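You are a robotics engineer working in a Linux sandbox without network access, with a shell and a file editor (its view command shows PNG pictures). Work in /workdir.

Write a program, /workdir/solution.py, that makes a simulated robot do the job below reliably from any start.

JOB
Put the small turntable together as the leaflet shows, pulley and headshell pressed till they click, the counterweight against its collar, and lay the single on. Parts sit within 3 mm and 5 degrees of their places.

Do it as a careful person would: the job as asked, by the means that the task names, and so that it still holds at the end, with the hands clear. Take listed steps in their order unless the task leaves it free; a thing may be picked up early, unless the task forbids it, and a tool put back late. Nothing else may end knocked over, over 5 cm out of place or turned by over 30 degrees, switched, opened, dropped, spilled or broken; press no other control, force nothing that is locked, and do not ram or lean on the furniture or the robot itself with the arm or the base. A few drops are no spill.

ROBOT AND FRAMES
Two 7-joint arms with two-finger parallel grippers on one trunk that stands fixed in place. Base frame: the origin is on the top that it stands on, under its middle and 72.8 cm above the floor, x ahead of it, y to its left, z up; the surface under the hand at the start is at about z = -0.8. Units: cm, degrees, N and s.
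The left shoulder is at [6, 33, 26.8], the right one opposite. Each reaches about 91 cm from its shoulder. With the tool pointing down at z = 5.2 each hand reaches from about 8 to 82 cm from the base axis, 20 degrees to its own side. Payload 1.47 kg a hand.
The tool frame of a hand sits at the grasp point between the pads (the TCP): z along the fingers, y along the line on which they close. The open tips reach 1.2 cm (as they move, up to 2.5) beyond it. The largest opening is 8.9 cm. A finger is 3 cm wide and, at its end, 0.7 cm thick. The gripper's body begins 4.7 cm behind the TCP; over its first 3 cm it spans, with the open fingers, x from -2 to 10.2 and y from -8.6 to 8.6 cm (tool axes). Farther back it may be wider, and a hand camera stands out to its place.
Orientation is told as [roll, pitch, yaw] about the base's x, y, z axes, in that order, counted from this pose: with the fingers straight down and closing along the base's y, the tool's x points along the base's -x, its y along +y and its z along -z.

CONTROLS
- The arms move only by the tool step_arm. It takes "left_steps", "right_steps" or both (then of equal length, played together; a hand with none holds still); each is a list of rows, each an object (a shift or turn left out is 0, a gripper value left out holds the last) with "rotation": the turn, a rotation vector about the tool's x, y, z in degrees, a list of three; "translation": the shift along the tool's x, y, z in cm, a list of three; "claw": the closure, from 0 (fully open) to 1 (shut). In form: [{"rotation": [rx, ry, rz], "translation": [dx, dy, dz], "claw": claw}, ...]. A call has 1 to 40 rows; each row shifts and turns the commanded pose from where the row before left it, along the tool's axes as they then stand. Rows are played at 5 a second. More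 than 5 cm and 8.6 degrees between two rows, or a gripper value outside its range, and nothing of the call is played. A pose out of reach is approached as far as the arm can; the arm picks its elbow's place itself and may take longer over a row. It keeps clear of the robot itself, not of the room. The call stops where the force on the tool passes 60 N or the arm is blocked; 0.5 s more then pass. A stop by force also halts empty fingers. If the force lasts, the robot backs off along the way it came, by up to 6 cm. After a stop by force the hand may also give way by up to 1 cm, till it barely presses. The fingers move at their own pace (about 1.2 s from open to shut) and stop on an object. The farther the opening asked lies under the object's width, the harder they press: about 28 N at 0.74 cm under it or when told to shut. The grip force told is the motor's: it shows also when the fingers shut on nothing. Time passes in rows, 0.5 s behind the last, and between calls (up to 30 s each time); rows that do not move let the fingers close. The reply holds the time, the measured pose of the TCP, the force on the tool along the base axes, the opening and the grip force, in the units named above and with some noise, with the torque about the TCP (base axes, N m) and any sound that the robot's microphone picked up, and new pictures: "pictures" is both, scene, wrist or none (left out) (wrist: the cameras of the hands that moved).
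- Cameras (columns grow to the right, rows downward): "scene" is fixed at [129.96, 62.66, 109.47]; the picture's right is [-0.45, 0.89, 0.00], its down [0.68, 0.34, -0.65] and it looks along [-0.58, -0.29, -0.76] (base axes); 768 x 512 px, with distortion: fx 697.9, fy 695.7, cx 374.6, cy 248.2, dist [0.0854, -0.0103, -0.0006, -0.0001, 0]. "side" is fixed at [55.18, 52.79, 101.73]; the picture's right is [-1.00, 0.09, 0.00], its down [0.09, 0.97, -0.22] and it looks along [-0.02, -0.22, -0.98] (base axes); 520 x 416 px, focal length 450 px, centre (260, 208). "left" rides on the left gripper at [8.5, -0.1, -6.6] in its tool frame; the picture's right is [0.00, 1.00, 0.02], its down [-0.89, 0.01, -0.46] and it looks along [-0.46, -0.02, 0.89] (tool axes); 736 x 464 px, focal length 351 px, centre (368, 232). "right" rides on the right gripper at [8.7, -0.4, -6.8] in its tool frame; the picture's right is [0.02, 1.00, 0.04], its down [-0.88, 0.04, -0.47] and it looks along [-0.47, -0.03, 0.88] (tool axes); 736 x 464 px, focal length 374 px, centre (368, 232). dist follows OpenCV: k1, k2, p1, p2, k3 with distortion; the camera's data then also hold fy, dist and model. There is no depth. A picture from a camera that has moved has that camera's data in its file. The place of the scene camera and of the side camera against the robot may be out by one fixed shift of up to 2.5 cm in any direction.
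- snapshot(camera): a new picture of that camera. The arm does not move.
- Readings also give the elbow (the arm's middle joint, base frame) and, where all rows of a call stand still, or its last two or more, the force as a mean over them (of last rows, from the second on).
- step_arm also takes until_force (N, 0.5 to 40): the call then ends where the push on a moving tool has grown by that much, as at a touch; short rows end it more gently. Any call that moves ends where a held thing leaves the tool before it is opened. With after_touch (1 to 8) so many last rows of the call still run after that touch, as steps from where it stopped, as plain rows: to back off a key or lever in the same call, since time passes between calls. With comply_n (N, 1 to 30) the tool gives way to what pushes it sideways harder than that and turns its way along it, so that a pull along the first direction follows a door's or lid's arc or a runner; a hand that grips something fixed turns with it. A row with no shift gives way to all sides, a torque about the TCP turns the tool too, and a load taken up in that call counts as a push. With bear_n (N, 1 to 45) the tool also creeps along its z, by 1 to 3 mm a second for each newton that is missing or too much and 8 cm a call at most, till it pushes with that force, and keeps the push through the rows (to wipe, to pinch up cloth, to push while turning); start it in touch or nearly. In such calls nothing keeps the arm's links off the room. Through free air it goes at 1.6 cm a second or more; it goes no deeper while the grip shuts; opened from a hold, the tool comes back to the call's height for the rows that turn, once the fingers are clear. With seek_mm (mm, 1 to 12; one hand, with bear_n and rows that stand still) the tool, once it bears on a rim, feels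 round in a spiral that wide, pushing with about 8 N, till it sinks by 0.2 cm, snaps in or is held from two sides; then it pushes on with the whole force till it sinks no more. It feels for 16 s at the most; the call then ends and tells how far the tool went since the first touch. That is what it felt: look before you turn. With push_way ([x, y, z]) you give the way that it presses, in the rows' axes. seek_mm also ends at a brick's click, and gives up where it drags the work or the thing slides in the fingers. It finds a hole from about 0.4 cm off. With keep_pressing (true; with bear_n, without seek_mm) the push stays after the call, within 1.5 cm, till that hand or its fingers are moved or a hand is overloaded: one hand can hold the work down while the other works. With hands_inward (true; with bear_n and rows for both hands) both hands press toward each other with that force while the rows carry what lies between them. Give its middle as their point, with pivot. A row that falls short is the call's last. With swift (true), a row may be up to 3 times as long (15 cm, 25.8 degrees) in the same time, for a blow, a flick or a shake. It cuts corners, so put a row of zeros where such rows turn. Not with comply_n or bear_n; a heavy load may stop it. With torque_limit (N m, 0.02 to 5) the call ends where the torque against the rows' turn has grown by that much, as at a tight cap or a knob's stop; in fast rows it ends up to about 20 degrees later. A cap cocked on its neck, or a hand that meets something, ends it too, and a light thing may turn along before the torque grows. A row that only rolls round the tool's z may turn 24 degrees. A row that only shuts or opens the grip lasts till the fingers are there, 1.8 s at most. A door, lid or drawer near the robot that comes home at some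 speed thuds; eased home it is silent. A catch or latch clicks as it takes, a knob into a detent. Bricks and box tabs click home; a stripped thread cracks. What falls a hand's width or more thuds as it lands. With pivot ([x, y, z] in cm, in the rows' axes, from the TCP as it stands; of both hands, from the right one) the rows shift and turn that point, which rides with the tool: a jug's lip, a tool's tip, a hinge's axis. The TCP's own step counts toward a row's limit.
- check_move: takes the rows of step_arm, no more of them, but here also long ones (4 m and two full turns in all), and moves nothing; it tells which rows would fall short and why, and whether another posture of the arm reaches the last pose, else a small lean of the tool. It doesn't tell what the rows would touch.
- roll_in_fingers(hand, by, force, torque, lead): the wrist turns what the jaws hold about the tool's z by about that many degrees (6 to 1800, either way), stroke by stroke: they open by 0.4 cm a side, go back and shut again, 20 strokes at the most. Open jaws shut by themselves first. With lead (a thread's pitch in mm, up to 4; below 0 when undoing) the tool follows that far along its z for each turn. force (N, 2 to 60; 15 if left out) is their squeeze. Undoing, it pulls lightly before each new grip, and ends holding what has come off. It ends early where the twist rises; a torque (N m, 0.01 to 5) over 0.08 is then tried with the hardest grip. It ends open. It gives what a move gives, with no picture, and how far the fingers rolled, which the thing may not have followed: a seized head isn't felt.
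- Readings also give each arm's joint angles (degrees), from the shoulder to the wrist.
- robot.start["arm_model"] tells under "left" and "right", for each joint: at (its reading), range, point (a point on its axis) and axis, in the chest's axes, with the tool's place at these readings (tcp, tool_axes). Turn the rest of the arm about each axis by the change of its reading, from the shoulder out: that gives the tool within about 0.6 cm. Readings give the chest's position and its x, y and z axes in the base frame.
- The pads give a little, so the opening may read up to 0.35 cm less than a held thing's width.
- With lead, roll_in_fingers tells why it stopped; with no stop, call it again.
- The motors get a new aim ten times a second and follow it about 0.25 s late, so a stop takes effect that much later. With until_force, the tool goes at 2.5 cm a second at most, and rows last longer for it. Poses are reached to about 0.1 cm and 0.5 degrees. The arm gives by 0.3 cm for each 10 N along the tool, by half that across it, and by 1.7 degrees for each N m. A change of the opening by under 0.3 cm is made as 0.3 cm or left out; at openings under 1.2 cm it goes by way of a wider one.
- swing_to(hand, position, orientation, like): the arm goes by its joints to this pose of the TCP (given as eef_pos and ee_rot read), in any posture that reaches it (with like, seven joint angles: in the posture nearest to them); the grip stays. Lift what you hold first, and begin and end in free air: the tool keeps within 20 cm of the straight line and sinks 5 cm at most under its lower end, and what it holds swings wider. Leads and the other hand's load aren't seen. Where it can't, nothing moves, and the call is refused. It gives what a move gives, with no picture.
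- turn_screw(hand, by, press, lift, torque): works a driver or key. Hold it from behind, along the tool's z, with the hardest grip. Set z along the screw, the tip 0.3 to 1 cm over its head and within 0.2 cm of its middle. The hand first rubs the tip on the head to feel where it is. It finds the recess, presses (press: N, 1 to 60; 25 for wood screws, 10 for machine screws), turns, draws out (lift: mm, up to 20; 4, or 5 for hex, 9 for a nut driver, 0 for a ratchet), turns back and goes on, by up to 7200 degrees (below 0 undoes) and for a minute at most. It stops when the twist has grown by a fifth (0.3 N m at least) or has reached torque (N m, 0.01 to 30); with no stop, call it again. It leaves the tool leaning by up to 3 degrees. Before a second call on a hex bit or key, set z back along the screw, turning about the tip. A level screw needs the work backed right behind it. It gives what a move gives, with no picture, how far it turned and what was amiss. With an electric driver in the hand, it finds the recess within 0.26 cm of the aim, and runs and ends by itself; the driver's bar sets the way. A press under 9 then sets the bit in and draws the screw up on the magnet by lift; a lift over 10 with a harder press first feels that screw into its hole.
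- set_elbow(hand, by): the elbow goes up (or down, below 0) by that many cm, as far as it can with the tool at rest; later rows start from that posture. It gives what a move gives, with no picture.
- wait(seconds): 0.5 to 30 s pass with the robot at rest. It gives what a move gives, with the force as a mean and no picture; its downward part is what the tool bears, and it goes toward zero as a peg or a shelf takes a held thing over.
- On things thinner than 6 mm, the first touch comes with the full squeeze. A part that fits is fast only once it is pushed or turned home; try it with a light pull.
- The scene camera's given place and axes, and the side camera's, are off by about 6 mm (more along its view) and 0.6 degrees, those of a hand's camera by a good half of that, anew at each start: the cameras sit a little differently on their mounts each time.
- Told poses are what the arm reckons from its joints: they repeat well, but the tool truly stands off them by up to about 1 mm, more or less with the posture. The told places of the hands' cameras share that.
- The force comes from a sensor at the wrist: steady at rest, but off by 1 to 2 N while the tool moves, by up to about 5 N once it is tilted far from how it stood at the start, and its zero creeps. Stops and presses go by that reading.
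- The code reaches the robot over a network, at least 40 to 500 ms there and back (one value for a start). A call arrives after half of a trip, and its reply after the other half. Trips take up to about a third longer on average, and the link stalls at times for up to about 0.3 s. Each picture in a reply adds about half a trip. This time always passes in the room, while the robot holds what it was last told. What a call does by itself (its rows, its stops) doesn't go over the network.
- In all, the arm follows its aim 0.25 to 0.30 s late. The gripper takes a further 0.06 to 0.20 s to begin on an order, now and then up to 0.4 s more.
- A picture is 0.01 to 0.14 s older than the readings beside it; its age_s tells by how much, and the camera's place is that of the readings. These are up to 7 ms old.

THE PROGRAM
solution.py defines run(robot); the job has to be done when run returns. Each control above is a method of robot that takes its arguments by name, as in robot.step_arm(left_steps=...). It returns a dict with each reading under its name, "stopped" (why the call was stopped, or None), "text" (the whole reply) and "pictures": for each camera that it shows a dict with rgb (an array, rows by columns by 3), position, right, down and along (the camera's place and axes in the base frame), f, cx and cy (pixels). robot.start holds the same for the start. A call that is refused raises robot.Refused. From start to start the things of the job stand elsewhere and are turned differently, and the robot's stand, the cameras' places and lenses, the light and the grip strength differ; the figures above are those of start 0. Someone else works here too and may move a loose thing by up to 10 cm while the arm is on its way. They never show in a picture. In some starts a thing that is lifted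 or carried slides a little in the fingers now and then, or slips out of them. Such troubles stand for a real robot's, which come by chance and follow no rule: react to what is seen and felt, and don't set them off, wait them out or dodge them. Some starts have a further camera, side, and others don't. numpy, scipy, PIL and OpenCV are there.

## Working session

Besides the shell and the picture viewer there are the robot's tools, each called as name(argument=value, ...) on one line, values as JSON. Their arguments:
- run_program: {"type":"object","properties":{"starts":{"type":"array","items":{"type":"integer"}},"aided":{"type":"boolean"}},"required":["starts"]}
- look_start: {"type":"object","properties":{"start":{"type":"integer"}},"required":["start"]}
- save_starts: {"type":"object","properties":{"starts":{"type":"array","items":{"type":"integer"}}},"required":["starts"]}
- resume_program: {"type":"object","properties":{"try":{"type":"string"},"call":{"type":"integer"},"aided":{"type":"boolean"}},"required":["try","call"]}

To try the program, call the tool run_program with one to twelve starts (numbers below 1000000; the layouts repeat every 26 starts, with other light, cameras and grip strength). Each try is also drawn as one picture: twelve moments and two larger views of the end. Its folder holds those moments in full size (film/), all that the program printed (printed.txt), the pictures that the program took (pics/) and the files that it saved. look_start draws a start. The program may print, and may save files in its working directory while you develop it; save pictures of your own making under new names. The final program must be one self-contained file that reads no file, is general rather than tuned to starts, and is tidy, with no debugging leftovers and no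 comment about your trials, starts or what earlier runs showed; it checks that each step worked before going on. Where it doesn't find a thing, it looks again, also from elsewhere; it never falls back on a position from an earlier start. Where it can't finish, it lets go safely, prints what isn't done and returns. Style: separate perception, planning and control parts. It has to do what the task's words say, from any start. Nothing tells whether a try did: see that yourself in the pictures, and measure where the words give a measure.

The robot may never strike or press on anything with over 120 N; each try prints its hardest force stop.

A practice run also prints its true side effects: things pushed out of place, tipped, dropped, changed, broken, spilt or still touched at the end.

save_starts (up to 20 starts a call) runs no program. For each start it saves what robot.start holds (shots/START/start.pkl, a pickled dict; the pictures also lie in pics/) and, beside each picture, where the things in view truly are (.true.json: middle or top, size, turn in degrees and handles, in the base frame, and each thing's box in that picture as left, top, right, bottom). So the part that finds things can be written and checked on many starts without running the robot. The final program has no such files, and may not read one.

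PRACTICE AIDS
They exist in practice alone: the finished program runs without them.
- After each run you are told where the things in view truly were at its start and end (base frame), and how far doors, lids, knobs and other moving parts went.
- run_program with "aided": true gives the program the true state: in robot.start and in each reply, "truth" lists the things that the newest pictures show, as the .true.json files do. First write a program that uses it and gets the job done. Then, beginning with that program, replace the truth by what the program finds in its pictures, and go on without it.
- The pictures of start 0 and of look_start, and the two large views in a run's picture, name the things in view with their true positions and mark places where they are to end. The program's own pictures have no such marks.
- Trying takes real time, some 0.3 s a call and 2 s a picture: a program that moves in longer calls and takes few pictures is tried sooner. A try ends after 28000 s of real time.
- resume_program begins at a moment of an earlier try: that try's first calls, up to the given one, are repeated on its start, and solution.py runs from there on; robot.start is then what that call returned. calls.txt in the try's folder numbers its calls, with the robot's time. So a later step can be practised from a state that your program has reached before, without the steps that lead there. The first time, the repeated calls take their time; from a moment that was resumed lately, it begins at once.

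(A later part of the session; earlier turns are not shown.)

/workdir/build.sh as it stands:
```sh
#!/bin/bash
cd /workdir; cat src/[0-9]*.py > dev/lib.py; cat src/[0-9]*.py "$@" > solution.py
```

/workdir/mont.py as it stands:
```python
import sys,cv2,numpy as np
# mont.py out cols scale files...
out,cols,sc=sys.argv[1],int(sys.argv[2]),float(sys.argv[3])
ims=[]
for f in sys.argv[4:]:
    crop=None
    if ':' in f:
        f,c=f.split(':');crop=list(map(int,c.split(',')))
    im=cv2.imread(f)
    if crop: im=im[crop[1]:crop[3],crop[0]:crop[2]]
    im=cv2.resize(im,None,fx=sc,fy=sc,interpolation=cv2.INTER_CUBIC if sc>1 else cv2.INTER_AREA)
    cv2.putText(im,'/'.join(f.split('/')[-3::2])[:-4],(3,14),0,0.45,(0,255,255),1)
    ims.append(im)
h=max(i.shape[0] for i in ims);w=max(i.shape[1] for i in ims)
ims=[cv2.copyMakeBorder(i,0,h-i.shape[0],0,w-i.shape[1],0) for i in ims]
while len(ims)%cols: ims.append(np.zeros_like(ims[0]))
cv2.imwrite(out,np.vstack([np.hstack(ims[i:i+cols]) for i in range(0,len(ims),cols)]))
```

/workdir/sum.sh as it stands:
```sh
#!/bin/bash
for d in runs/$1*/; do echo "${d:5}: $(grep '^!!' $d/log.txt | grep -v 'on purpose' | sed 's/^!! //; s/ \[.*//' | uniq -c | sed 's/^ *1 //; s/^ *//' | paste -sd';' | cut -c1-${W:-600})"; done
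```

run_program(starts=[471,473,475,477,483,486,488,491], aided=true)

```text
start 471: the program ran to its end; ended at 779 s after 441 calls; force stops 0; side effects: none; picture: runs/067_start471/film.png
truly, at the start (base frame, cm): turntable plinth middle [57.2, 10.0, 5.2], turned 170.0 degrees; idler wheel middle [49.7, 33.8, -0.1], turned 36.0 degrees; platter hub middle [79.2, 25.9, 2.9], turned 179.0 degrees; teal platter middle [34.3, 11.8, 3.0], turned 12.0 degrees; tone arm middle [22.4, 16.8, 4.3], turned 179.0 degrees; counterweight middle [47.8, 26.5, 1.4], turned 179.0 degrees; centre adaptor middle [69.7, 25.0, 1.0], turned -62.0 degrees; vinyl single middle [84.3, 10.8, 2.8], turned -4.0 degrees; motor pulley middle [53.3, 26.0, 1.0], turned -41.0 degrees; headshell middle [39.0, 25.3, 1.3], turned -142.0 degrees; leaflet middle [57.3, -15.3, 12.6], turned 175.0 degrees; red work board middle [58.5, 15.1, 2.6], turned 179.0 degrees
truly, at the end (base frame, cm): turntable plinth middle [57.2, 10.0, 5.2], turned 170.0 degrees; idler wheel middle [64.4, 11.1, 6.7], turned 1.0 degrees; platter hub middle [60.6, 9.4, 7.1], turned -158.0 degrees; teal platter middle [60.6, 9.4, 8.1], turned -8.0 degrees; tone arm middle [47.4, 9.5, 8.5], turned 169.0 degrees; counterweight middle [62.9, 13.3, 5.6], turned -41.0 degrees; centre adaptor middle [69.7, 25.0, 1.0], turned -62.0 degrees; vinyl single middle [84.2, 10.8, 2.8], turned -4.0 degrees; motor pulley middle [66.5, 12.1, 6.6], turned 2.0 degrees; headshell middle [39.0, 25.3, 1.3], turned -142.0 degrees; red work board middle [58.5, 15.1, 2.6], turned 179.0 degrees; leaflet middle [57.3, -15.3, 12.6], turned 175.0 degrees
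Not fitted: counterweight, headshell, adaptor, single.

start 473: the program ran to its end; ended at 860 s after 466 calls; force stops 0; side effects: deck weight on the floor; picture: runs/067_start473/film.png
truly, at the start (base frame, cm): turntable plinth middle [58.5, 12.6, 5.4], turned 172.0 degrees; idler wheel middle [60.6, 29.6, 1.0], turned 97.0 degrees; platter hub middle [83.4, 32.2, 3.1], turned 179.0 degrees; teal platter middle [35.5, 12.8, 3.2], turned 128.0 degrees; tone arm middle [23.3, 17.1, 4.6], turned -178.0 degrees; counterweight middle [48.2, 28.3, 1.7], turned -178.0 degrees; centre adaptor middle [69.2, 29.0, 1.2], turned 153.0 degrees; vinyl single middle [85.5, 14.7, 3.1], turned 2.0 degrees; motor pulley middle [57.4, 28.1, 1.2], turned -134.0 degrees; headshell middle [39.1, 30.3, 1.6], turned 84.0 degrees; leaflet middle [62.4, -15.7, 12.9], turned -172.0 degrees; red work board middle [59.5, 17.5, 2.9], turned -178.0 degrees
truly, at the end (base frame, cm): turntable plinth middle [58.5, 12.6, 5.4], turned 172.0 degrees; idler wheel middle [65.7, 14.0, 6.9], turned 66.0 degrees; platter hub middle [62.0, 12.1, 7.3], turned -144.0 degrees; teal platter middle [62.0, 12.1, 8.3], turned 116.0 degrees; tone arm middle [48.8, 11.8, 8.8], turned 171.0 degrees; counterweight middle [102.5, -61.6, -71.2], turned 158.0 degrees; centre adaptor middle [69.2, 29.0, 1.2], turned 153.0 degrees; vinyl single middle [85.5, 14.7, 3.1], turned 2.0 degrees; motor pulley middle [67.7, 15.0, 6.8], turned -144.0 degrees; headshell middle [39.1, 30.3, 1.6], turned 84.0 degrees; red work board middle [59.5, 17.5, 2.9], turned -178.0 degrees; leaflet middle [62.4, -15.7, 12.9], turned -172.0 degrees
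Not fitted: counterweight, headshell, adaptor, single.

start 475: the program ran to its end; ended at 1167 s after 609 calls; force stops 0; side effects: none; picture: runs/067_start475/film.png
truly, at the start (base frame, cm): turntable plinth middle [56.4, 17.7, 4.9], turned 178.0 degrees; idler wheel middle [57.1, 37.1, 0.1], turned 80.0 degrees; platter hub middle [63.9, 31.5, 2.6], turned -123.0 degrees; teal platter middle [33.6, 18.0, 2.7], turned -138.0 degrees; tone arm middle [21.7, 23.0, 4.1], turned 179.0 degrees; counterweight middle [47.1, 32.8, 1.2], turned 179.0 degrees; centre adaptor middle [85.4, 37.3, 0.3], turned -103.0 degrees; vinyl single middle [83.6, 17.4, 2.6], turned 14.0 degrees; motor pulley middle [50.3, 31.9, 0.7], turned 150.0 degrees; headshell middle [38.1, 31.4, 1.1], turned 115.0 degrees; leaflet middle [44.0, -9.8, 12.4], turned -176.0 degrees; red work board middle [57.9, 21.5, 2.4], turned 179.0 degrees
truly, at the end (base frame, cm): turntable plinth middle [56.4, 17.7, 4.9], turned 178.0 degrees; idler wheel middle [63.4, 19.9, 6.4], turned 89.0 degrees; platter hub middle [59.9, 17.5, 6.8], turned -35.0 degrees; teal platter middle [59.9, 17.6, 7.8], turned -146.0 degrees; tone arm middle [46.9, 15.8, 8.3], turned 178.0 degrees; counterweight middle [46.6, 9.4, 9.2], turned -2.0 degrees; centre adaptor middle [59.9, 17.6, 9.0], turned 164.0 degrees; vinyl single middle [59.9, 17.6, 8.4], turned -35.0 degrees; headshell middle [46.5, 25.1, 9.1], turned 178.0 degrees; red work board middle [57.9, 21.5, 2.4], turned 179.0 degrees; leaflet middle [44.0, -9.8, 12.4], turned -176.0 degrees
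truly, parts that move: white player clock key slides from 0 (shut) to 3 (open) mm: -0 at the start, -0 to -0 on the way, -0 at the end; clock reset key slides from 0 (shut) to 3 (open) mm: -0 at the start, -0 to -0 on the way, -0 at the end
The turntable is put together.

start 477: the program ran to its end; ended at 1095 s after 599 calls; force stops 0; side effects: none; picture: runs/067_start477/film.png
truly, at the start (base frame, cm): turntable plinth middle [53.8, 11.4, 5.3], turned 176.0 degrees; idler wheel middle [49.0, 33.3, 0.5], turned 0.0 degrees; platter hub middle [84.7, 25.9, 3.0], turned 90.0 degrees; teal platter middle [31.0, 15.2, 3.1], turned -76.0 degrees; tone arm middle [19.4, 20.9, 4.5], turned 176.0 degrees; counterweight middle [45.4, 29.1, 1.6], turned 176.0 degrees; centre adaptor middle [68.3, 32.1, 0.7], turned 49.0 degrees; vinyl single middle [80.9, 11.4, 3.0], turned -179.0 degrees; motor pulley middle [60.7, 33.0, 0.2], turned -160.0 degrees; headshell middle [37.5, 29.9, 1.5], turned -65.0 degrees; leaflet middle [41.6, -12.8, 12.8], turned 176.0 degrees; red work board middle [55.4, 17.1, 2.8], turned 176.0 degrees
truly, at the end (base frame, cm): turntable plinth middle [53.8, 11.4, 5.3], turned 176.0 degrees; idler wheel middle [60.9, 13.3, 6.8], turned 9.0 degrees; platter hub middle [57.3, 11.2, 7.2], turned 137.0 degrees; teal platter middle [57.4, 11.2, 8.2], turned -82.0 degrees; tone arm middle [44.2, 9.7, 8.7], turned 176.0 degrees; counterweight middle [43.8, 3.4, 9.6], turned 176.0 degrees; centre adaptor middle [57.4, 11.2, 9.4], turned 10.0 degrees; vinyl single middle [57.4, 11.1, 8.8], turned -142.0 degrees; motor pulley middle [62.8, 14.5, 6.7], turned -140.0 degrees; headshell middle [44.1, 19.1, 9.5], turned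 176.0 degrees; red work board middle [55.4, 17.1, 2.8], turned 176.0 degrees; leaflet middle [41.6, -12.8, 12.8], turned 176.0 degrees
truly, parts that move: black player clock key slides from 0 (shut) to 3 (open) mm: -0 at the start, -0 to -0 on the way, -0 at the end; clock reset key slides from 0 (shut) to 3 (open) mm: -0 at the start, -0 to -0 on the way, -0 at the end
The turntable is put together.

start 483: the program ran to its end; ended at 851 s after 377 calls; force stops 0; side effects: none; picture: runs/067_start483/film.png
truly, at the start (base frame, cm): turntable plinth middle [50.9, 19.8, 4.9], turned 176.0 degrees; idler wheel middle [68.1, 32.5, 0.5], turned -84.0 degrees; platter hub middle [73.9, 42.2, 1.7], turned 95.0 degrees; teal platter middle [27.7, 19.6, 2.7], turned 160.0 degrees; tone arm middle [15.6, 24.1, 4.1], turned -178.0 degrees; counterweight middle [40.5, 35.0, 1.2], turned -178.0 degrees; centre adaptor middle [63.7, 36.9, 0.7], turned -26.0 degrees; vinyl single middle [77.6, 21.1, 2.6], turned -164.0 degrees; motor pulley middle [44.3, 33.2, 0.7], turned -89.0 degrees; headshell middle [32.7, 33.2, 1.1], turned 29.0 degrees; leaflet middle [57.3, -8.1, 12.4], turned 173.0 degrees; red work board middle [51.8, 24.2, 2.4], turned -178.0 degrees
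truly, at the end (base frame, cm): turntable plinth middle [50.6, 19.7, 4.9], turned 176.0 degrees; idler wheel middle [57.7, 21.6, 6.4], turned 167.0 degrees; platter hub middle [54.1, 19.4, 6.8], turned -127.0 degrees; teal platter middle [54.2, 19.4, 7.8], turned 148.0 degrees; tone arm middle [41.0, 18.2, 8.3], turned 176.0 degrees; counterweight middle [46.8, 18.0, 5.0], turned -8.0 degrees; centre adaptor middle [63.5, 36.6, 0.7], turned -26.0 degrees; vinyl single middle [77.4, 20.9, 2.6], turned -164.0 degrees; motor pulley middle [59.6, 22.7, 6.3], turned -6.0 degrees; headshell middle [32.5, 32.9, 1.1], turned 29.0 degrees; red work board middle [51.6, 23.9, 2.4], turned -178.0 degrees; leaflet middle [57.3, -8.1, 12.4], turned 173.0 degrees
Not fitted: counterweight, headshell, adaptor, single.

start 486: the program ran to its end; ended at 540 s after 309 calls; force stops 0; side effects: none; picture: runs/067_start486/film.png
truly, at the start (base frame, cm): turntable plinth middle [50.8, 10.3, 5.8], turned 175.0 degrees; idler wheel middle [53.4, 27.1, 1.4], turned 161.0 degrees; platter hub middle [79.0, 26.6, 3.5], turned 124.0 degrees; teal platter middle [28.2, 13.4, 3.6], turned 56.0 degrees; tone arm middle [16.7, 19.3, 5.0], turned 175.0 degrees; counterweight middle [42.9, 27.0, 2.1], turned 175.0 degrees; centre adaptor middle [62.7, 27.0, 1.6], turned 6.0 degrees; vinyl single middle [78.0, 8.6, 3.5], turned -16.0 degrees; motor pulley middle [58.4, 32.0, 0.7], turned 136.0 degrees; headshell middle [31.8, 28.7, 2.0], turned 46.0 degrees; leaflet middle [58.0, -17.9, 13.3], turned 169.0 degrees; red work board middle [52.7, 14.9, 3.3], turned 175.0 degrees
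truly, at the end (base frame, cm): turntable plinth middle [50.7, 10.2, 5.8], turned 175.0 degrees; idler wheel middle [57.8, 12.0, 7.3], turned -80.0 degrees; platter hub middle [54.2, 9.9, 7.7], turned 155.0 degrees; teal platter middle [54.2, 9.9, 8.7], turned 89.0 degrees; tone arm middle [33.1, -8.6, 0.9], turned 54.0 degrees; counterweight middle [42.8, 27.0, 2.1], turned 174.0 degrees; centre adaptor middle [62.6, 27.0, 1.6], turned 6.0 degrees; vinyl single middle [77.9, 8.6, 3.5], turned -16.0 degrees; motor pulley middle [59.7, 13.1, 7.2], turned -4.0 degrees; headshell middle [31.7, 28.7, 2.0], turned 46.0 degrees; red work board middle [52.6, 14.8, 3.3], turned 174.0 degrees; leaflet middle [58.0, -17.9, 13.3], turned 169.0 degrees
Not fitted: tone arm, counterweight, headshell, adaptor, single.

start 488: the program ran to its end; ended at 947 s after 555 calls; force stops 0; side effects: none; picture: runs/067_start488/film.png
truly, at the start (base frame, cm): turntable plinth middle [52.9, 21.3, 4.9], turned -175.0 degrees; idler wheel middle [58.5, 36.0, 0.5], turned 84.0 degrees; platter hub middle [45.8, 40.4, 1.7], turned 98.0 degrees; teal platter middle [29.7, 18.6, 2.7], turned -54.0 degrees; tone arm middle [17.4, 22.5, 4.0], turned -176.0 degrees; counterweight middle [41.9, 34.4, 1.1], turned -176.0 degrees; centre adaptor middle [75.1, 33.7, 0.7], turned 54.0 degrees; vinyl single middle [79.6, 22.0, 2.5], turned 13.0 degrees; motor pulley middle [47.8, 33.4, 0.7], turned -27.0 degrees; headshell middle [33.0, 35.0, 1.0], turned 35.0 degrees; leaflet middle [63.1, -4.2, 12.3], turned -176.0 degrees; red work board middle [53.6, 24.0, 2.3], turned -176.0 degrees
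truly, at the end (base frame, cm): turntable plinth middle [52.9, 21.3, 4.9], turned -175.0 degrees; idler wheel middle [59.6, 24.3, 6.4], turned 176.0 degrees; platter hub middle [56.4, 21.6, 6.8], turned -24.0 degrees; teal platter middle [56.4, 21.6, 7.8], turned -59.0 degrees; tone arm middle [43.6, 18.3, 8.2], turned -175.0 degrees; counterweight middle [44.2, 11.8, 9.1], turned -175.0 degrees; centre adaptor middle [56.4, 21.6, 9.0], turned 26.0 degrees; vinyl single middle [56.4, 21.7, 8.3], turned -17.0 degrees; motor pulley middle [61.3, 25.7, 6.3], turned 48.0 degrees; headshell middle [42.1, 27.5, 9.0], turned -175.0 degrees; red work board middle [53.6, 24.0, 2.3], turned -176.0 degrees; leaflet middle [63.1, -4.2, 12.3], turned -176.0 degrees
The turntable is put together.

start 491: the program ran to its end; ended at 696 s after 433 calls; force stops 0; side effects: none; picture: runs/067_start491/film.png
truly, at the start (base frame, cm): turntable plinth middle [55.0, 14.6, 5.2], turned 174.0 degrees; idler wheel middle [81.1, 30.6, 0.8], turned -59.0 degrees; platter hub middle [62.3, 32.1, 2.9], turned -155.0 degrees; teal platter middle [29.5, 15.8, 3.0], turned 137.0 degrees; tone arm middle [17.5, 20.8, 4.4], turned 179.0 degrees; counterweight middle [42.9, 30.7, 1.5], turned 179.0 degrees; centre adaptor middle [45.9, 37.6, 0.1], turned 137.0 degrees; vinyl single middle [79.4, 15.1, 2.9], turned 7.0 degrees; motor pulley middle [50.7, 37.2, 0.1], turned 16.0 degrees; headshell middle [33.1, 31.8, 1.4], turned -110.0 degrees; leaflet middle [56.7, -13.5, 12.7], turned 165.0 degrees; red work board middle [53.7, 19.3, 2.7], turned 179.0 degrees
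truly, at the end (base frame, cm): turntable plinth middle [55.0, 14.6, 5.2], turned 174.0 degrees; idler wheel middle [62.0, 16.3, 6.7], turned 130.0 degrees; platter hub middle [58.4, 14.3, 7.1], turned -61.0 degrees; teal platter middle [58.5, 14.3, 8.1], turned 126.0 degrees; tone arm middle [45.3, 13.3, 8.6], turned 174.0 degrees; counterweight middle [44.6, 6.8, 9.5], turned 174.0 degrees; centre adaptor middle [58.4, 14.3, 9.3], turned 166.0 degrees; vinyl single middle [58.4, 14.3, 8.7], turned 6.0 degrees; headshell middle [45.6, 22.6, 9.4], turned 174.0 degrees; red work board middle [53.7, 19.3, 2.7], turned 179.0 degrees; leaflet middle [56.7, -13.5, 12.7], turned 165.0 degrees
The turntable is put together.
```

```bash
cd /workdir; W=900 ./sum.sh 067
```

```text
067_start471/: DROPPING tone arm;DROPPING counterweight;8 counterweight: it is not to be seen;Not fitted: counterweight, headshell, adaptor, single.
067_start473/: DROPPING idler;DROPPING tone arm;DROPPING counterweight;8 counterweight: it is not to be seen;Not fitted: counterweight, headshell, adaptor, single.
067_start475/: DROPPING pulley;2 pulley: it lies the other way round;DROPPING idler;DROPPING hub;tone arm: it slipped out of the fingers;DROPPING counterweight;2 counterweight: there is no way to grasp it;DROPPING single;The turntable is put together.
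067_start477/: DROPPING pulley;DROPPING idler;DROPPING hub;DROPPING tone arm;tone arm: it is not where it was;DROPPING single;The turntable is put together.
067_start483/: DROPPING idler;DROPPING hub;DROPPING tone arm;DROPPING counterweight;6 counterweight: there is no way to grasp it;counterweight: it slipped out of the fingers;counterweight: there is no way to grasp it;Not fitted: counterweight, headshell, adaptor, single.
067_start486/: DROPPING pulley;DROPPING idler;DROPPING tone arm;8 tone arm: there is no way to grasp it;Not fitted: tone arm, counterweight, headshell, adaptor, single.
067_start488/: DROPPING pulley;DROPPING idler;hub: it slipped out of the fingers;DROPPING tone arm;DROPPING headshell;DROPPING adaptor;DROPPING single;The turntable is put together.
067_start491/: DROPPING idler;DROPPING hub;DROPPING tone arm;DROPPING headshell;DROPPING adaptor;The turntable is put together.
```

```bash
cd /workdir && ./build.sh && python3 -c "import solution" && awk 'length>100' solution.py | wc -l && cp solution.py dev/solution_068.py && rm -rf dev/src_068 && cp -r src dev/src_068
```

```text
0
```

run_program(starts=[520,523,526,529,532,535,538,541,543,545])

```text
start 520: the program ran to its end; ended at 743 s after 384 calls; force stops 0; side effects: none; picture: runs/068_start520/film.png
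truly, at the start (base frame, cm): turntable plinth middle [60.4, 20.5, 5.0], turned 3.0 degrees; idler wheel middle [59.6, 36.1, 0.6], turned -173.0 degrees; platter hub middle [82.8, 33.8, 2.7], turned -99.0 degrees; teal platter middle [34.2, 18.0, 2.8], turned 49.0 degrees; tone arm middle [22.1, 22.6, 4.2], turned -179.0 degrees; counterweight middle [47.2, 33.3, 1.3], turned 180.0 degrees; centre adaptor middle [68.8, 38.0, 0.5], turned 60.0 degrees; vinyl single middle [84.2, 18.9, 2.7], turned 180.0 degrees; motor pulley middle [62.5, 34.9, 0.8], turned 59.0 degrees; headshell middle [37.0, 32.6, 1.2], turned 72.0 degrees; leaflet middle [60.3, -10.4, 12.5], turned 178.0 degrees; red work board middle [58.3, 22.3, 2.5], turned -179.0 degrees
truly, at the end (base frame, cm): turntable plinth middle [60.6, 20.8, 5.0], turned 5.0 degrees; idler wheel middle [53.9, 17.8, 6.5], turned -140.0 degrees; platter hub middle [57.1, 20.5, 6.9], turned -49.0 degrees; teal platter middle [57.1, 20.5, 7.9], turned 30.0 degrees; tone arm middle [69.9, 23.8, 8.4], turned 5.0 degrees; counterweight middle [69.4, 30.1, 9.3], turned 5.0 degrees; centre adaptor middle [57.1, 20.5, 9.1], turned 111.0 degrees; vinyl single middle [57.2, 20.6, 8.5], turned 139.0 degrees; headshell middle [71.3, 14.5, 9.3], turned 5.0 degrees; red work board middle [58.4, 22.3, 2.5], turned -179.0 degrees; leaflet middle [60.3, -10.4, 12.5], turned 178.0 degrees
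headshell: it does not sit
The turntable is put together.

start 523: the program ran to its end; ended at 540 s after 318 calls; force stops 0; side effects: none; picture: runs/068_start523/film.png
truly, at the start (base frame, cm): turntable plinth middle [57.2, 10.0, 5.2], turned 170.0 degrees; idler wheel middle [49.7, 33.8, -0.1], turned 36.0 degrees; platter hub middle [79.2, 25.9, 2.9], turned 179.0 degrees; teal platter middle [34.3, 11.8, 3.0], turned 12.0 degrees; tone arm middle [22.4, 16.8, 4.3], turned 179.0 degrees; counterweight middle [47.8, 26.5, 1.4], turned 179.0 degrees; centre adaptor middle [69.7, 25.0, 1.0], turned -62.0 degrees; vinyl single middle [84.3, 10.8, 2.8], turned -4.0 degrees; motor pulley middle [53.3, 26.0, 1.0], turned -41.0 degrees; headshell middle [39.0, 25.3, 1.3], turned -142.0 degrees; leaflet middle [57.3, -15.3, 12.6], turned 175.0 degrees; red work board middle [58.5, 15.1, 2.6], turned 179.0 degrees
truly, at the end (base frame, cm): turntable plinth middle [57.2, 10.0, 5.2], turned 170.0 degrees; idler wheel middle [64.4, 11.1, 6.7], turned 113.0 degrees; platter hub middle [60.7, 9.4, 7.1], turned -149.0 degrees; teal platter middle [60.7, 9.4, 8.1], turned -10.0 degrees; tone arm middle [47.5, 9.5, 8.5], turned 170.0 degrees; counterweight middle [46.4, 3.2, 9.4], turned 170.0 degrees; centre adaptor middle [60.7, 9.4, 9.3], turned -71.0 degrees; vinyl single middle [60.7, 9.5, 8.6], turned -60.0 degrees; motor pulley middle [66.5, 12.1, 6.6], turned -11.0 degrees; headshell middle [48.4, 18.8, 9.3], turned 170.0 degrees; red work board middle [58.6, 15.1, 2.6], turned 179.0 degrees; leaflet middle [57.3, -15.3, 12.6], turned 175.0 degrees
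The turntable is put together.

start 526: the program ran to its end; ended at 578 s after 349 calls; force stops 0; side effects: none; picture: runs/068_start526/film.png
truly, at the start (base frame, cm): turntable plinth middle [55.1, 10.8, 5.3], turned 174.0 degrees; idler wheel middle [57.2, 30.0, 0.9], turned -36.0 degrees; platter hub middle [77.4, 32.9, 2.1], turned -178.0 degrees; teal platter middle [32.4, 13.3, 3.1], turned 82.0 degrees; tone arm middle [20.5, 18.5, 4.5], turned 178.0 degrees; counterweight middle [46.2, 27.8, 1.6], turned 178.0 degrees; centre adaptor middle [69.6, 26.0, 1.1], turned 33.0 degrees; vinyl single middle [82.3, 11.5, 2.9], turned -168.0 degrees; motor pulley middle [48.9, 29.9, 1.1], turned 99.0 degrees; headshell middle [35.3, 28.2, 1.4], turned -20.0 degrees; leaflet middle [51.7, -16.5, 12.7], turned 178.0 degrees; red work board middle [56.7, 16.2, 2.7], turned 178.0 degrees
truly, at the end (base frame, cm): turntable plinth middle [55.0, 10.8, 5.3], turned 174.0 degrees; idler wheel middle [62.1, 12.4, 6.8], turned -11.0 degrees; platter hub middle [58.5, 10.4, 7.2], turned -86.0 degrees; teal platter middle [58.5, 10.4, 8.2], turned 61.0 degrees; tone arm middle [45.3, 9.6, 8.7], turned 174.0 degrees; counterweight middle [44.6, 3.2, 9.5], turned 174.0 degrees; centre adaptor middle [58.5, 10.4, 9.4], turned 22.0 degrees; vinyl single middle [58.5, 10.5, 8.7], turned 137.0 degrees; motor pulley middle [64.1, 13.5, 6.7], turned 81.0 degrees; headshell middle [45.6, 19.0, 9.4], turned 174.0 degrees; red work board middle [56.7, 16.2, 2.7], turned 178.0 degrees; leaflet middle [51.7, -16.5, 12.7], turned 178.0 degrees
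The turntable is put together.

start 529: the program ran to its end; ended at 541 s after 321 calls; force stops 0; side effects: none; picture: runs/068_start529/film.png
truly, at the start (base frame, cm): turntable plinth middle [53.8, 11.4, 5.3], turned 176.0 degrees; idler wheel middle [49.0, 33.3, 0.5], turned 0.0 degrees; platter hub middle [84.7, 25.9, 3.0], turned 90.0 degrees; teal platter middle [31.0, 15.2, 3.1], turned -76.0 degrees; tone arm middle [19.4, 20.9, 4.5], turned 176.0 degrees; counterweight middle [45.4, 29.1, 1.6], turned 176.0 degrees; centre adaptor middle [68.3, 32.2, 0.7], turned 50.0 degrees; vinyl single middle [80.9, 11.4, 3.0], turned -179.0 degrees; motor pulley middle [60.7, 33.0, 0.2], turned -160.0 degrees; headshell middle [37.5, 29.9, 1.5], turned -65.0 degrees; leaflet middle [41.6, -12.8, 12.8], turned 176.0 degrees; red work board middle [55.4, 17.2, 2.8], turned 176.0 degrees
truly, at the end (base frame, cm): turntable plinth middle [53.8, 11.4, 5.3], turned 176.0 degrees; idler wheel middle [60.9, 13.4, 6.8], turned -44.0 degrees; platter hub middle [57.3, 11.1, 7.2], turned 126.0 degrees; teal platter middle [57.3, 11.1, 8.2], turned -83.0 degrees; tone arm middle [44.2, 9.8, 8.7], turned 176.0 degrees; counterweight middle [43.8, 3.4, 9.6], turned 176.0 degrees; centre adaptor middle [57.3, 11.2, 9.4], turned -54.0 degrees; vinyl single middle [57.3, 11.2, 8.8], turned 122.0 degrees; motor pulley middle [62.8, 14.5, 6.7], turned -32.0 degrees; headshell middle [44.2, 19.1, 9.5], turned 176.0 degrees; red work board middle [55.4, 17.1, 2.8], turned 176.0 degrees; leaflet middle [41.6, -12.8, 12.8], turned 176.0 degrees
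truly, parts that move: black player clock key slides from 0 (shut) to 3 (open) mm: -0 at the start, -0 to -0 on the way, -0 at the end; clock reset key slides from 0 (shut) to 3 (open) mm: -0 at the start, -0 to -0 on the way, -0 at the end
The turntable is put together.

start 532: the program ran to its end; ended at 575 s after 329 calls; force stops 0; side effects: none; picture: runs/068_start532/film.png
truly, at the start (base frame, cm): turntable plinth middle [54.5, 24.0, 4.9], turned 172.0 degrees; idler wheel middle [61.2, 42.7, 0.5], turned -125.0 degrees; platter hub middle [81.9, 46.1, 2.6], turned -144.0 degrees; teal platter middle [32.0, 23.2, 2.7], turned -12.0 degrees; tone arm middle [19.6, 26.7, 4.1], turned -174.0 degrees; counterweight middle [43.7, 39.4, 1.2], turned -174.0 degrees; centre adaptor middle [72.5, 36.3, 0.7], turned -1.0 degrees; vinyl single middle [81.8, 28.1, 2.6], turned -3.0 degrees; motor pulley middle [46.5, 41.8, 0.7], turned -3.0 degrees; headshell middle [36.6, 36.4, 1.1], turned -138.0 degrees; leaflet middle [53.9, -1.0, 12.4], turned -168.0 degrees; red work board middle [55.7, 29.3, 2.4], turned -174.0 degrees
truly, at the end (base frame, cm): turntable plinth middle [54.5, 24.0, 4.9], turned 173.0 degrees; idler wheel middle [61.7, 25.4, 6.4], turned -116.0 degrees; platter hub middle [58.0, 23.5, 6.8], turned -120.0 degrees; teal platter middle [58.0, 23.5, 7.8], turned -29.0 degrees; tone arm middle [44.9, 23.0, 8.3], turned 172.0 degrees; counterweight middle [44.0, 16.7, 9.2], turned 172.0 degrees; centre adaptor middle [58.0, 23.5, 9.0], turned 5.0 degrees; vinyl single middle [58.0, 23.6, 8.4], turned -64.0 degrees; motor pulley middle [63.7, 26.5, 6.3], turned -21.0 degrees; headshell middle [45.4, 32.3,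 9.1], turned 172.0 degrees; red work board middle [55.7, 29.3, 2.4], turned -174.0 degrees; leaflet middle [53.9, -1.0, 12.4], turned -168.0 degrees
truly, parts that move: black player clock key slides from 0 (shut) to 3 (open) mm: -0 at the start, -0 to -0 on the way, -0 at the end; clock reset key slides from 0 (shut) to 3 (open) mm: -0 at the start, -0 to -0 on the way, -0 at the end
The turntable is put together.

start 535: the program ran to its end; ended at 547 s after 331 calls; force stops 0; side effects: none; picture: runs/068_start535/film.png
truly, at the start (base frame, cm): turntable plinth middle [50.9, 19.8, 4.9], turned 176.0 degrees; idler wheel middle [68.1, 32.5, 0.5], turned -84.0 degrees; platter hub middle [73.9, 42.2, 1.7], turned 95.0 degrees; teal platter middle [27.7, 19.6, 2.7], turned 160.0 degrees; tone arm middle [15.6, 24.1, 4.1], turned -178.0 degrees; counterweight middle [40.5, 35.0, 1.2], turned -178.0 degrees; centre adaptor middle [63.7, 36.9, 0.7], turned -26.0 degrees; vinyl single middle [77.6, 21.1, 2.6], turned -164.0 degrees; motor pulley middle [44.3, 33.2, 0.7], turned -89.0 degrees; headshell middle [32.8, 33.2, 1.1], turned 29.0 degrees; leaflet middle [57.3, -8.1, 12.4], turned 173.0 degrees; red work board middle [51.8, 24.2, 2.4], turned -178.0 degrees
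truly, at the end (base frame, cm): turntable plinth middle [51.0, 19.8, 4.9], turned 176.0 degrees; idler wheel middle [58.1, 21.8, 6.4], turned -54.0 degrees; platter hub middle [54.5, 19.6, 6.8], turned 9.0 degrees; teal platter middle [54.5, 19.6, 7.8], turned 147.0 degrees; tone arm middle [41.4, 18.3, 8.3], turned 176.0 degrees; counterweight middle [41.0, 11.9, 9.2], turned 176.0 degrees; centre adaptor middle [54.5, 19.6, 9.0], turned -45.0 degrees; vinyl single middle [54.5, 19.7, 8.4], turned 137.0 degrees; headshell middle [41.2, 27.6, 9.1], turned 176.0 degrees; red work board middle [51.8, 24.2, 2.4], turned -178.0 degrees; leaflet middle [57.3, -8.1, 12.4], turned 173.0 degrees
The turntable is put together.

start 538: the program ran to its end; ended at 598 s after 333 calls; force stops 0; side effects: none; picture: runs/068_start538/film.png
truly, at the start (base frame, cm): turntable plinth middle [50.8, 10.3, 5.8], turned 175.0 degrees; idler wheel middle [53.4, 27.1, 1.4], turned 162.0 degrees; platter hub middle [78.9, 26.7, 3.5], turned 124.0 degrees; teal platter middle [28.2, 13.4, 3.6], turned 56.0 degrees; tone arm middle [16.7, 19.3, 5.0], turned 175.0 degrees; counterweight middle [42.9, 27.1, 2.1], turned 175.0 degrees; centre adaptor middle [62.7, 27.1, 1.6], turned 6.0 degrees; vinyl single middle [78.0, 8.6, 3.5], turned -16.0 degrees; motor pulley middle [58.4, 32.1, 0.7], turned 136.0 degrees; headshell middle [31.8, 28.7, 2.0], turned 46.0 degrees; leaflet middle [58.0, -17.9, 13.3], turned 169.0 degrees; red work board middle [52.7, 14.9, 3.3], turned 175.0 degrees
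truly, at the end (base frame, cm): turntable plinth middle [50.8, 10.3, 5.8], turned 175.0 degrees; idler wheel middle [57.9, 12.1, 7.3], turned -168.0 degrees; platter hub middle [54.3, 10.0, 7.7], turned 161.0 degrees; teal platter middle [54.3, 10.0, 8.7], turned 90.0 degrees; tone arm middle [41.2, 9.0, 9.2], turned 175.0 degrees; counterweight middle [40.6, 2.5, 10.1], turned 175.0 degrees; centre adaptor middle [54.3, 10.0, 9.9], turned -17.0 degrees; vinyl single middle [54.3, 10.0, 9.3], turned -26.0 degrees; headshell middle [41.3, 18.3, 10.0], turned 175.0 degrees; red work board middle [52.7, 14.9, 3.3], turned 175.0 degrees; leaflet middle [58.0, -17.9, 13.3], turned 169.0 degrees
The turntable is put together.

start 541: the program ran to its end; ended at 644 s after 305 calls; force stops 0; side effects: none; picture: runs/068_start541/film.png
truly, at the start (base frame, cm): turntable plinth middle [51.6, 17.5, 5.2], turned 172.0 degrees; idler wheel middle [47.4, 37.9, 0.5], turned -128.0 degrees; platter hub middle [78.4, 33.9, 2.9], turned 75.0 degrees; teal platter middle [28.2, 17.4, 3.0], turned -73.0 degrees; tone arm middle [15.9, 21.3, 4.3], turned -176.0 degrees; counterweight middle [40.4, 33.3, 1.4], turned -176.0 degrees; centre adaptor middle [55.1, 34.4, 1.0], turned 15.0 degrees; vinyl single middle [78.1, 20.9, 2.8], turned -14.0 degrees; motor pulley middle [46.0, 32.3, 1.0], turned 79.0 degrees; headshell middle [29.0, 31.7, 1.3], turned -150.0 degrees; leaflet middle [55.8, -8.5, 12.6], turned -176.0 degrees; red work board middle [52.1, 22.9, 2.6], turned -176.0 degrees
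truly, at the end (base frame, cm): turntable plinth middle [51.4, 18.1, 5.2], turned 171.0 degrees; idler wheel middle [58.7, 19.4, 6.7], turned 147.0 degrees; platter hub middle [54.9, 17.6, 7.1], turned 68.0 degrees; teal platter middle [54.9, 17.6, 8.1], turned -52.0 degrees; tone arm middle [41.7, 17.4, 8.5], turned 171.0 degrees; counterweight middle [40.7, 11.0, 9.4], turned 171.0 degrees; centre adaptor middle [54.9, 17.6, 9.3], turned -2.0 degrees; vinyl single middle [54.9, 17.6, 8.6], turned -83.0 degrees; motor pulley middle [60.7, 20.4, 6.6], turned 111.0 degrees; headshell middle [42.4, 26.7, 9.3], turned 171.0 degrees; red work board middle [52.3, 23.3, 2.6], turned -176.0 degrees; leaflet middle [55.8, -8.5, 12.6], turned -176.0 degrees
The turntable is put together.

start 543: the program ran to its end; ended at 530 s after 306 calls; force stops 0; side effects: none; picture: runs/068_start543/film.png
truly, at the start (base frame, cm): turntable plinth middle [55.0, 14.6, 5.2], turned 174.0 degrees; idler wheel middle [81.1, 30.6, 0.8], turned -59.0 degrees; platter hub middle [62.3, 32.1, 2.9], turned -155.0 degrees; teal platter middle [29.5, 15.8, 3.0], turned 137.0 degrees; tone arm middle [17.5, 20.8, 4.4], turned 179.0 degrees; counterweight middle [42.9, 30.7, 1.5], turned 179.0 degrees; centre adaptor middle [45.9, 37.6, 0.1], turned 137.0 degrees; vinyl single middle [79.4, 15.1, 2.9], turned 7.0 degrees; motor pulley middle [50.7, 37.2, 0.1], turned 16.0 degrees; headshell middle [33.1, 31.8, 1.4], turned -110.0 degrees; leaflet middle [56.7, -13.5, 12.7], turned 165.0 degrees; red work board middle [53.7, 19.3, 2.7], turned 179.0 degrees
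truly, at the end (base frame, cm): turntable plinth middle [54.8, 14.6, 5.2], turned 175.0 degrees; idler wheel middle [62.0, 16.3, 6.7], turned -34.0 degrees; platter hub middle [58.3, 14.2, 7.1], turned -95.0 degrees; teal platter middle [58.3, 14.2, 8.1], turned 129.0 degrees; tone arm middle [45.1, 13.3, 8.6], turned 175.0 degrees; counterweight middle [44.6, 6.9, 9.5], turned 175.0 degrees; centre adaptor middle [58.3, 14.2, 9.3], turned 49.0 degrees; vinyl single middle [58.3, 14.2, 8.7], turned -49.0 degrees; motor pulley middle [63.9, 17.4, 6.6], turned 39.0 degrees; headshell middle [45.3, 22.6, 9.4], turned 175.0 degrees; red work board middle [53.7, 19.3, 2.7], turned 179.0 degrees; leaflet middle [56.7, -13.5, 12.7], turned 165.0 degrees
The turntable is put together.

start 545: the program ran to its end; ended at 663 s after 340 calls; force stops 0; side effects: none; picture: runs/068_start545/film.png
truly, at the start (base frame, cm): turntable plinth middle [52.4, 18.1, 5.2], turned -87.0 degrees; idler wheel middle [64.5, 42.3, 0.7], turned -38.0 degrees; platter hub middle [80.2, 36.5, 3.2], turned -83.0 degrees; teal platter middle [28.3, 20.3, 3.3], turned 67.0 degrees; tone arm middle [16.0, 24.3, 4.7], turned -176.0 degrees; counterweight middle [40.6, 36.2, 1.8], turned -176.0 degrees; centre adaptor middle [68.9, 39.3, 1.3], turned 80.0 degrees; vinyl single middle [78.2, 23.7, 3.1], turned -16.0 degrees; motor pulley middle [53.1, 36.3, 1.3], turned 65.0 degrees; headshell middle [31.0, 34.0, 1.6], turned -128.0 degrees; leaflet middle [50.1, -9.5, 12.9], turned -178.0 degrees; red work board middle [52.2, 25.7, 2.9], turned -176.0 degrees
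truly, at the end (base frame, cm): turntable plinth middle [52.6, 18.0, 5.2], turned -86.0 degrees; idler wheel middle [49.7, 24.7, 6.9], turned -41.0 degrees; platter hub middle [52.4, 21.4, 7.2], turned -131.0 degrees; teal platter middle [52.4, 21.4, 8.2], turned 105.0 degrees; tone arm middle [55.6, 8.6, 8.4], turned -86.0 degrees; counterweight middle [62.0, 9.0, 9.3], turned -86.0 degrees; centre adaptor middle [52.4, 21.4, 9.4], turned 84.0 degrees; vinyl single middle [52.4, 21.5, 8.8], turned -81.0 degrees; motor pulley middle [48.3, 26.4, 6.8], turned 10.0 degrees; headshell middle [46.3, 7.3, 9.2], turned -86.0 degrees; red work board middle [52.2, 25.7, 2.9], turned -176.0 degrees; leaflet middle [50.1, -9.5, 12.9], turned -178.0 degrees
truly, parts that move: white player clock key slides from 0 (shut) to 3 (open) mm: -0 at the start, -0 to -0 on the way, -0 at the end
hub: it is not where it was
The turntable is put together.
```

```bash
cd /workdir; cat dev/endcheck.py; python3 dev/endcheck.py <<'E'
520|60.6 20.8 5.0 5|53.9 17.8 6.5|57.1 20.5 6.9|57.1 20.5 7.9|69.9 23.8 8.4 5|69.4 30.1 9.3|57.1 20.5 9.1|57.2 20.6 8.5||71.3 14.5 9.3 5
523|57.2 10.0 5.2 170|64.4 11.1 6.7|60.7 9.4 7.1|60.7 9.4 8.1|47.5 9.5 8.5 170|46.4 3.2 9.4|60.7 9.4 9.3|60.7 9.5 8.6|66.5 12.1 6.6|48.4 18.8 9.3 170
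526|55.0 10.8 5.3 174|62.1 12.4 6.8|58.5 10.4 7.2|58.5 10.4 8.2|45.3 9.6 8.7 174|44.6 3.2 9.5|58.5 10.4 9.4|58.5 10.5 8.7|64.1 13.5 6.7|45.6 19.0 9.4 174
529|53.8 11.4 5.3 176|60.9 13.4 6.8|57.3 11.1 7.2|57.3 11.1 8.2|44.2 9.8 8.7 176|43.8 3.4 9.6|57.3 11.2 9.4|57.3 11.2 8.8|62.8 14.5 6.7|44.2 19.1 9.5 176
532|54.5 24.0 4.9 173|61.7 25.4 6.4|58.0 23.5 6.8|58.0 23.5 7.8|44.9 23.0 8.3 172|44.0 16.7 9.2|58.0 23.5 9.0|58.0 23.6 8.4|63.7 26.5 6.3|45.4 32.3 9.1 172
535|51.0 19.8 4.9 176|58.1 21.8 6.4|54.5 19.6 6.8|54.5 19.6 7.8|41.4 18.3 8.3 176|41.0 11.9 9.2|54.5 19.6 9.0|54.5 19.7 8.4||41.2 27.6 9.1 176
538|50.8 10.3 5.8 175|57.9 12.1 7.3|54.3 10.0 7.7|54.3 10.0 8.7|41.2 9.0 9.2 175|40.6 2.5 10.1|54.3 10.0 9.9|54.3 10.0 9.3||41.3 18.3 10.0 175
541|51.4 18.1 5.2 171|58.7 19.4 6.7|54.9 17.6 7.1|54.9 17.6 8.1|41.7 17.4 8.5 171|40.7 11.0 9.4|54.9 17.6 9.3|54.9 17.6 8.6|60.7 20.4 6.6|42.4 26.7 9.3 171
543|54.8 14.6 5.2 175|62.0 16.3 6.7|58.3 14.2 7.1|58.3 14.2 8.1|45.1 13.3 8.6 175|44.6 6.9 9.5|58.3 14.2 9.3|58.3 14.2 8.7|63.9 17.4 6.6|45.3 22.6 9.4 175
545|52.6 18.0 5.2 -86|49.7 24.7 6.9|52.4 21.4 7.2|52.4 21.4 8.2|55.6 8.6 8.4 -86|62.0 9.0 9.3|52.4 21.4 9.4|52.4 21.5 8.8|48.3 26.4 6.8|46.3 7.3 9.2 -86
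E
```

```text
import numpy as np,sys
# rows: start, plinth xyz yaw, idler, hub, platter, arm xyz yaw, cw, adaptor, single, pulley, headshell xyz yaw
def check(rows):
    names='idler hub platter arm cw adaptor single pulley head'.split()
    for r in rows.strip().splitlines():
        p=r.split('|');s=p[0];P=np.array(p[1].split(),float);a=np.radians(P[3])
        R=np.array([[np.cos(a),np.sin(a),0],[-np.sin(a),np.cos(a),0],[0,0,1]])
        out=[]
        for n,t in zip(names,p[2:]):
            v=np.array(t.split(),float)
            if not len(v): out.append(n+' -');continue
            d=R@(v[:3]-P[:3]);out.append('%s %5.1f %5.1f %3.1f'%(n[:3],*d)+(' %+.0f'%((v[3]-P[3]+180)%360-180) if len(v)>3 else ''))
        print(s,' | '.join(out))
check(sys.stdin.read())
520 idl  -6.9  -2.4 1.5 | hub  -3.5   0.0 1.9 | pla  -3.5   0.0 2.9 | arm   9.5   2.2 3.4 +0 | cw   9.6   8.5 4.3 | ada  -3.5   0.0 4.1 | sin  -3.4   0.1 3.5 | pulley - | hea  10.1  -7.2 4.3 +0
523 idl  -6.9  -2.3 1.5 | hub  -3.6  -0.0 1.9 | pla  -3.6  -0.0 2.9 | arm   9.5   2.2 3.3 +0 | cw   9.5   8.6 4.2 | ada  -3.6  -0.0 4.1 | sin  -3.5  -0.1 3.4 | pul  -8.8  -3.7 1.4 | hea  10.2  -7.1 4.1 +0
526 idl  -6.9  -2.3 1.5 | hub  -3.5   0.0 1.9 | pla  -3.5   0.0 2.9 | arm   9.5   2.2 3.4 +0 | cw   9.5   8.6 4.2 | ada  -3.5   0.0 4.1 | sin  -3.5  -0.1 3.4 | pul  -8.8  -3.6 1.4 | hea  10.2  -7.2 4.1 +0
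529 idl  -6.9  -2.5 1.5 | hub  -3.5   0.1 1.9 | pla  -3.5   0.1 2.9 | arm   9.5   2.3 3.4 +0 | cw   9.4   8.7 4.3 | ada  -3.5  -0.0 4.1 | sin  -3.5  -0.0 3.5 | pul  -8.8  -3.7 1.4 | hea  10.1  -7.0 4.2 +0
532 idl  -7.0  -2.3 1.5 | hub  -3.5   0.1 1.9 | pla  -3.5   0.1 2.9 | arm   9.4   2.2 3.4 -1 | cw   9.5   8.5 4.3 | ada  -3.5   0.1 4.1 | sin  -3.5  -0.0 3.5 | pul  -8.8  -3.6 1.4 | hea  10.0  -7.1 4.2 -1
535 idl  -6.9  -2.5 1.5 | hub  -3.5  -0.0 1.9 | pla  -3.5  -0.0 2.9 | arm   9.5   2.2 3.4 +0 | cw   9.4   8.6 4.3 | ada  -3.5  -0.0 4.1 | sin  -3.5  -0.1 3.5 | pulley - | hea  10.3  -7.1 4.2 +0
538 idl  -6.9  -2.4 1.5 | hub  -3.5  -0.0 1.9 | pla  -3.5  -0.0 2.9 | arm   9.5   2.1 3.4 +0 | cw   9.5   8.7 4.3 | ada  -3.5  -0.0 4.1 | sin  -3.5  -0.0 3.5 | pulley - | hea  10.2  -7.1 4.2 +0
541 idl  -7.0  -2.4 1.5 | hub  -3.5  -0.1 1.9 | pla  -3.5  -0.1 2.9 | arm   9.5   2.2 3.3 +0 | cw   9.5   8.7 4.2 | ada  -3.5  -0.1 4.1 | sin  -3.5  -0.1 3.4 | pul  -8.8  -3.7 1.4 | hea  10.2  -7.1 4.1 +0
543 idl  -7.0  -2.3 1.5 | hub  -3.5   0.1 1.9 | pla  -3.5   0.1 2.9 | arm   9.5   2.1 3.4 +0 | cw   9.5   8.6 4.3 | ada  -3.5   0.1 4.1 | sin  -3.5   0.1 3.5 | pul  -8.8  -3.6 1.4 | hea  10.2  -7.1 4.2 +0
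545 idl  -6.9  -2.4 1.7 | hub  -3.4   0.0 2.0 | pla  -3.4   0.0 3.0 | arm   9.6   2.3 3.2 +0 | cw   9.6   8.7 4.1 | ada  -3.4   0.0 4.2 | sin  -3.5   0.0 3.6 | pul  -8.7  -3.7 1.6 | hea  10.2  -7.0 4.0 +0
```

View /workdir/runs/068_start520/film.png

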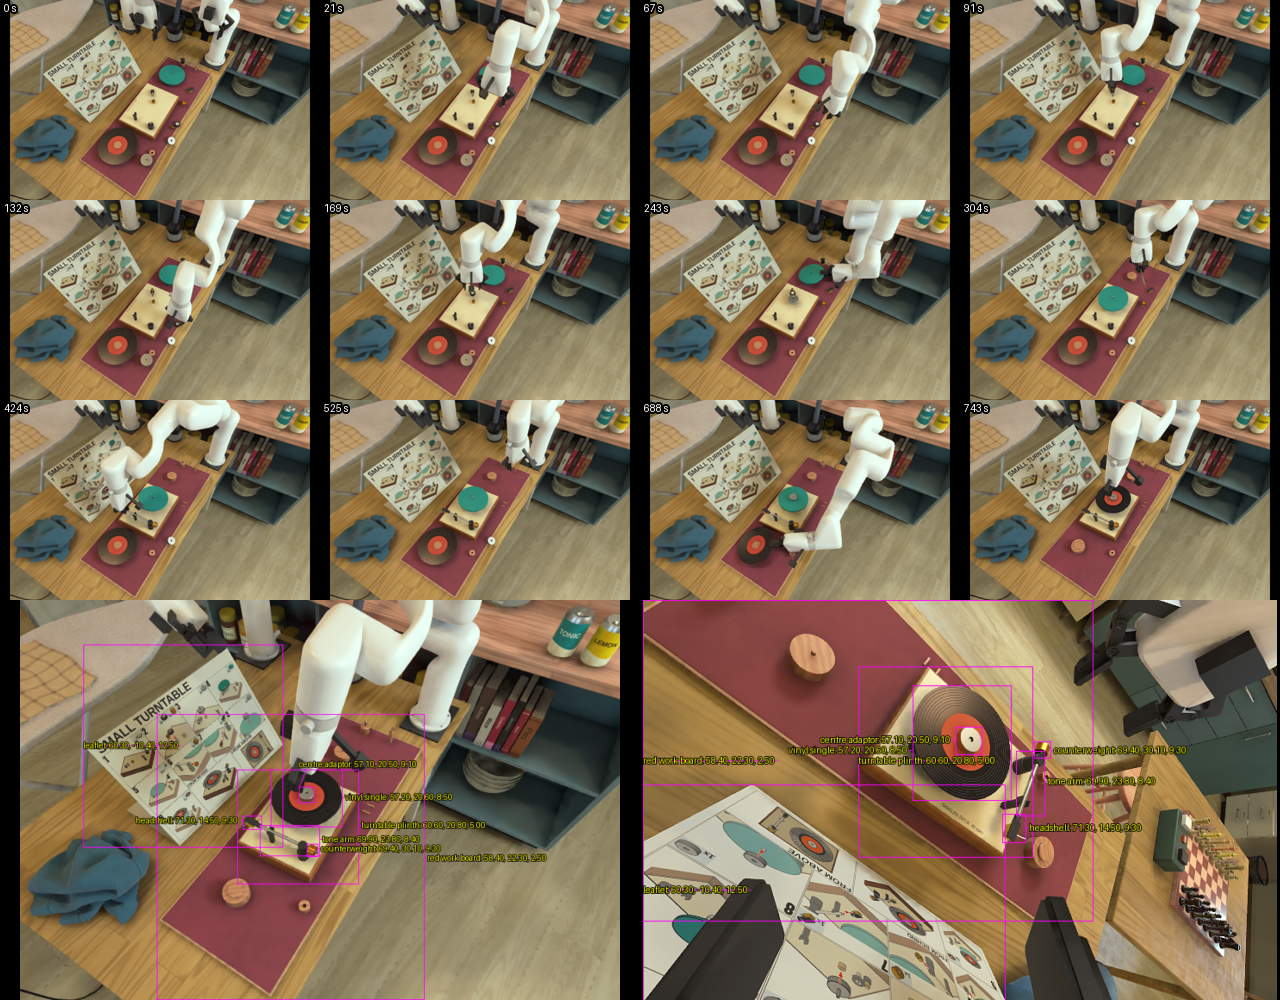

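```bash
cd /workdir; for r in 483 486 475 471; do echo == $r; grep "~ counterw\|~ tone\|^!!\|^-- turn" runs/067_start$r/log.txt | sed -n '/DROPPING counterw/,$p' | cut -c1-100 | head -14; done; f(){ ls runs/067_start$1/pics/*left.png | tail -$2 | head -1; }; python3 mont.py /tmp/m.png 2 0.75 $(f 483 5) $(f 483 4) $(f 486 5) $(f 471 2)
```

```text
== 483
!! DROPPING counterweight [40.96 21.51 15.19]
  ~ counterweight [41.0, 21.5, 15.3] -> [47.0, 16.0, 5.0] -25.0 0
!! counterweight: dropped on purpose
!! counterweight: there is no way to grasp it
!! counterweight: there is no way to grasp it
!! counterweight: there is no way to grasp it
!! counterweight: there is no way to grasp it
!! counterweight: there is no way to grasp it
!! counterweight: there is no way to grasp it
-- turn_over counterweight @346
  ~ counterweight [47.0, 16.0, 5.0] -> [46.9, 16.0, 8.8] -24.0 1
  ~ counterweight [46.9, 16.0, 8.8] -> [46.8, 18.0, 5.0] -8.0 0
!! counterweight: it slipped out of the fingers
!! counterweight: there is no way to grasp it
== 486
== 475
!! DROPPING counterweight [47.2  30.84 15.22]
  ~ counterweight [47.2, 30.9, 15.2] -> [47.1, 29.8, 0.8] -179.0 0
!! counterweight: dropped on purpose
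!! counterweight: there is no way to grasp it
!! counterweight: there is no way to grasp it
-- turn_over counterweight @409
  ~ counterweight [47.1, 29.8, 0.8] -> [47.1, 29.7, 4.8] -179.0 0
  ~ counterweight [47.1, 29.7, 4.8] -> [70.0, 32.4, 3.8] 30.0 72
  ~ counterweight [70.0, 32.4, 3.8] -> [70.0, 32.4, 1.5] 30.0 72
  ~ counterweight [70.0, 32.4, 1.5] -> [69.9, 32.9, 1.2] 30.0 90
  ~ counterweight [69.9, 32.9, 1.2] -> [69.9, 33.0, 5.1] 30.0 90
  ~ counterweight [69.9, 33.0, 5.1] -> [48.2, 4.6, 16.4] -2.0 90
  ~ counterweight [48.2, 4.6, 16.4] -> [46.5, 5.9, 9.0] -2.0 90
  ~ counterweight [46.6, 5.9, 9.1] -> [46.6, 6.6, 9.2] -2.0 91
== 471
!! DROPPING counterweight [46.96 21.2  15.44]
  ~ counterweight [46.9, 21.2, 15.6] -> [61.6, 13.9, 5.7] 151.0 90
  ~ counterweight [61.6, 13.9, 5.7] -> [62.9, 13.3, 5.6] -41.0 90
!! counterweight: dropped on purpose
!! counterweight: it is not to be seen
!! counterweight: it is not to be seen
!! counterweight: it is not to be seen
!! counterweight: it is not to be seen
!! counterweight: it is not to be seen
!! counterweight: it is not to be seen
!! counterweight: it is not to be seen
!! counterweight: it is not to be seen
!! Not fitted: counterweight, headshell, adaptor, single.
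```

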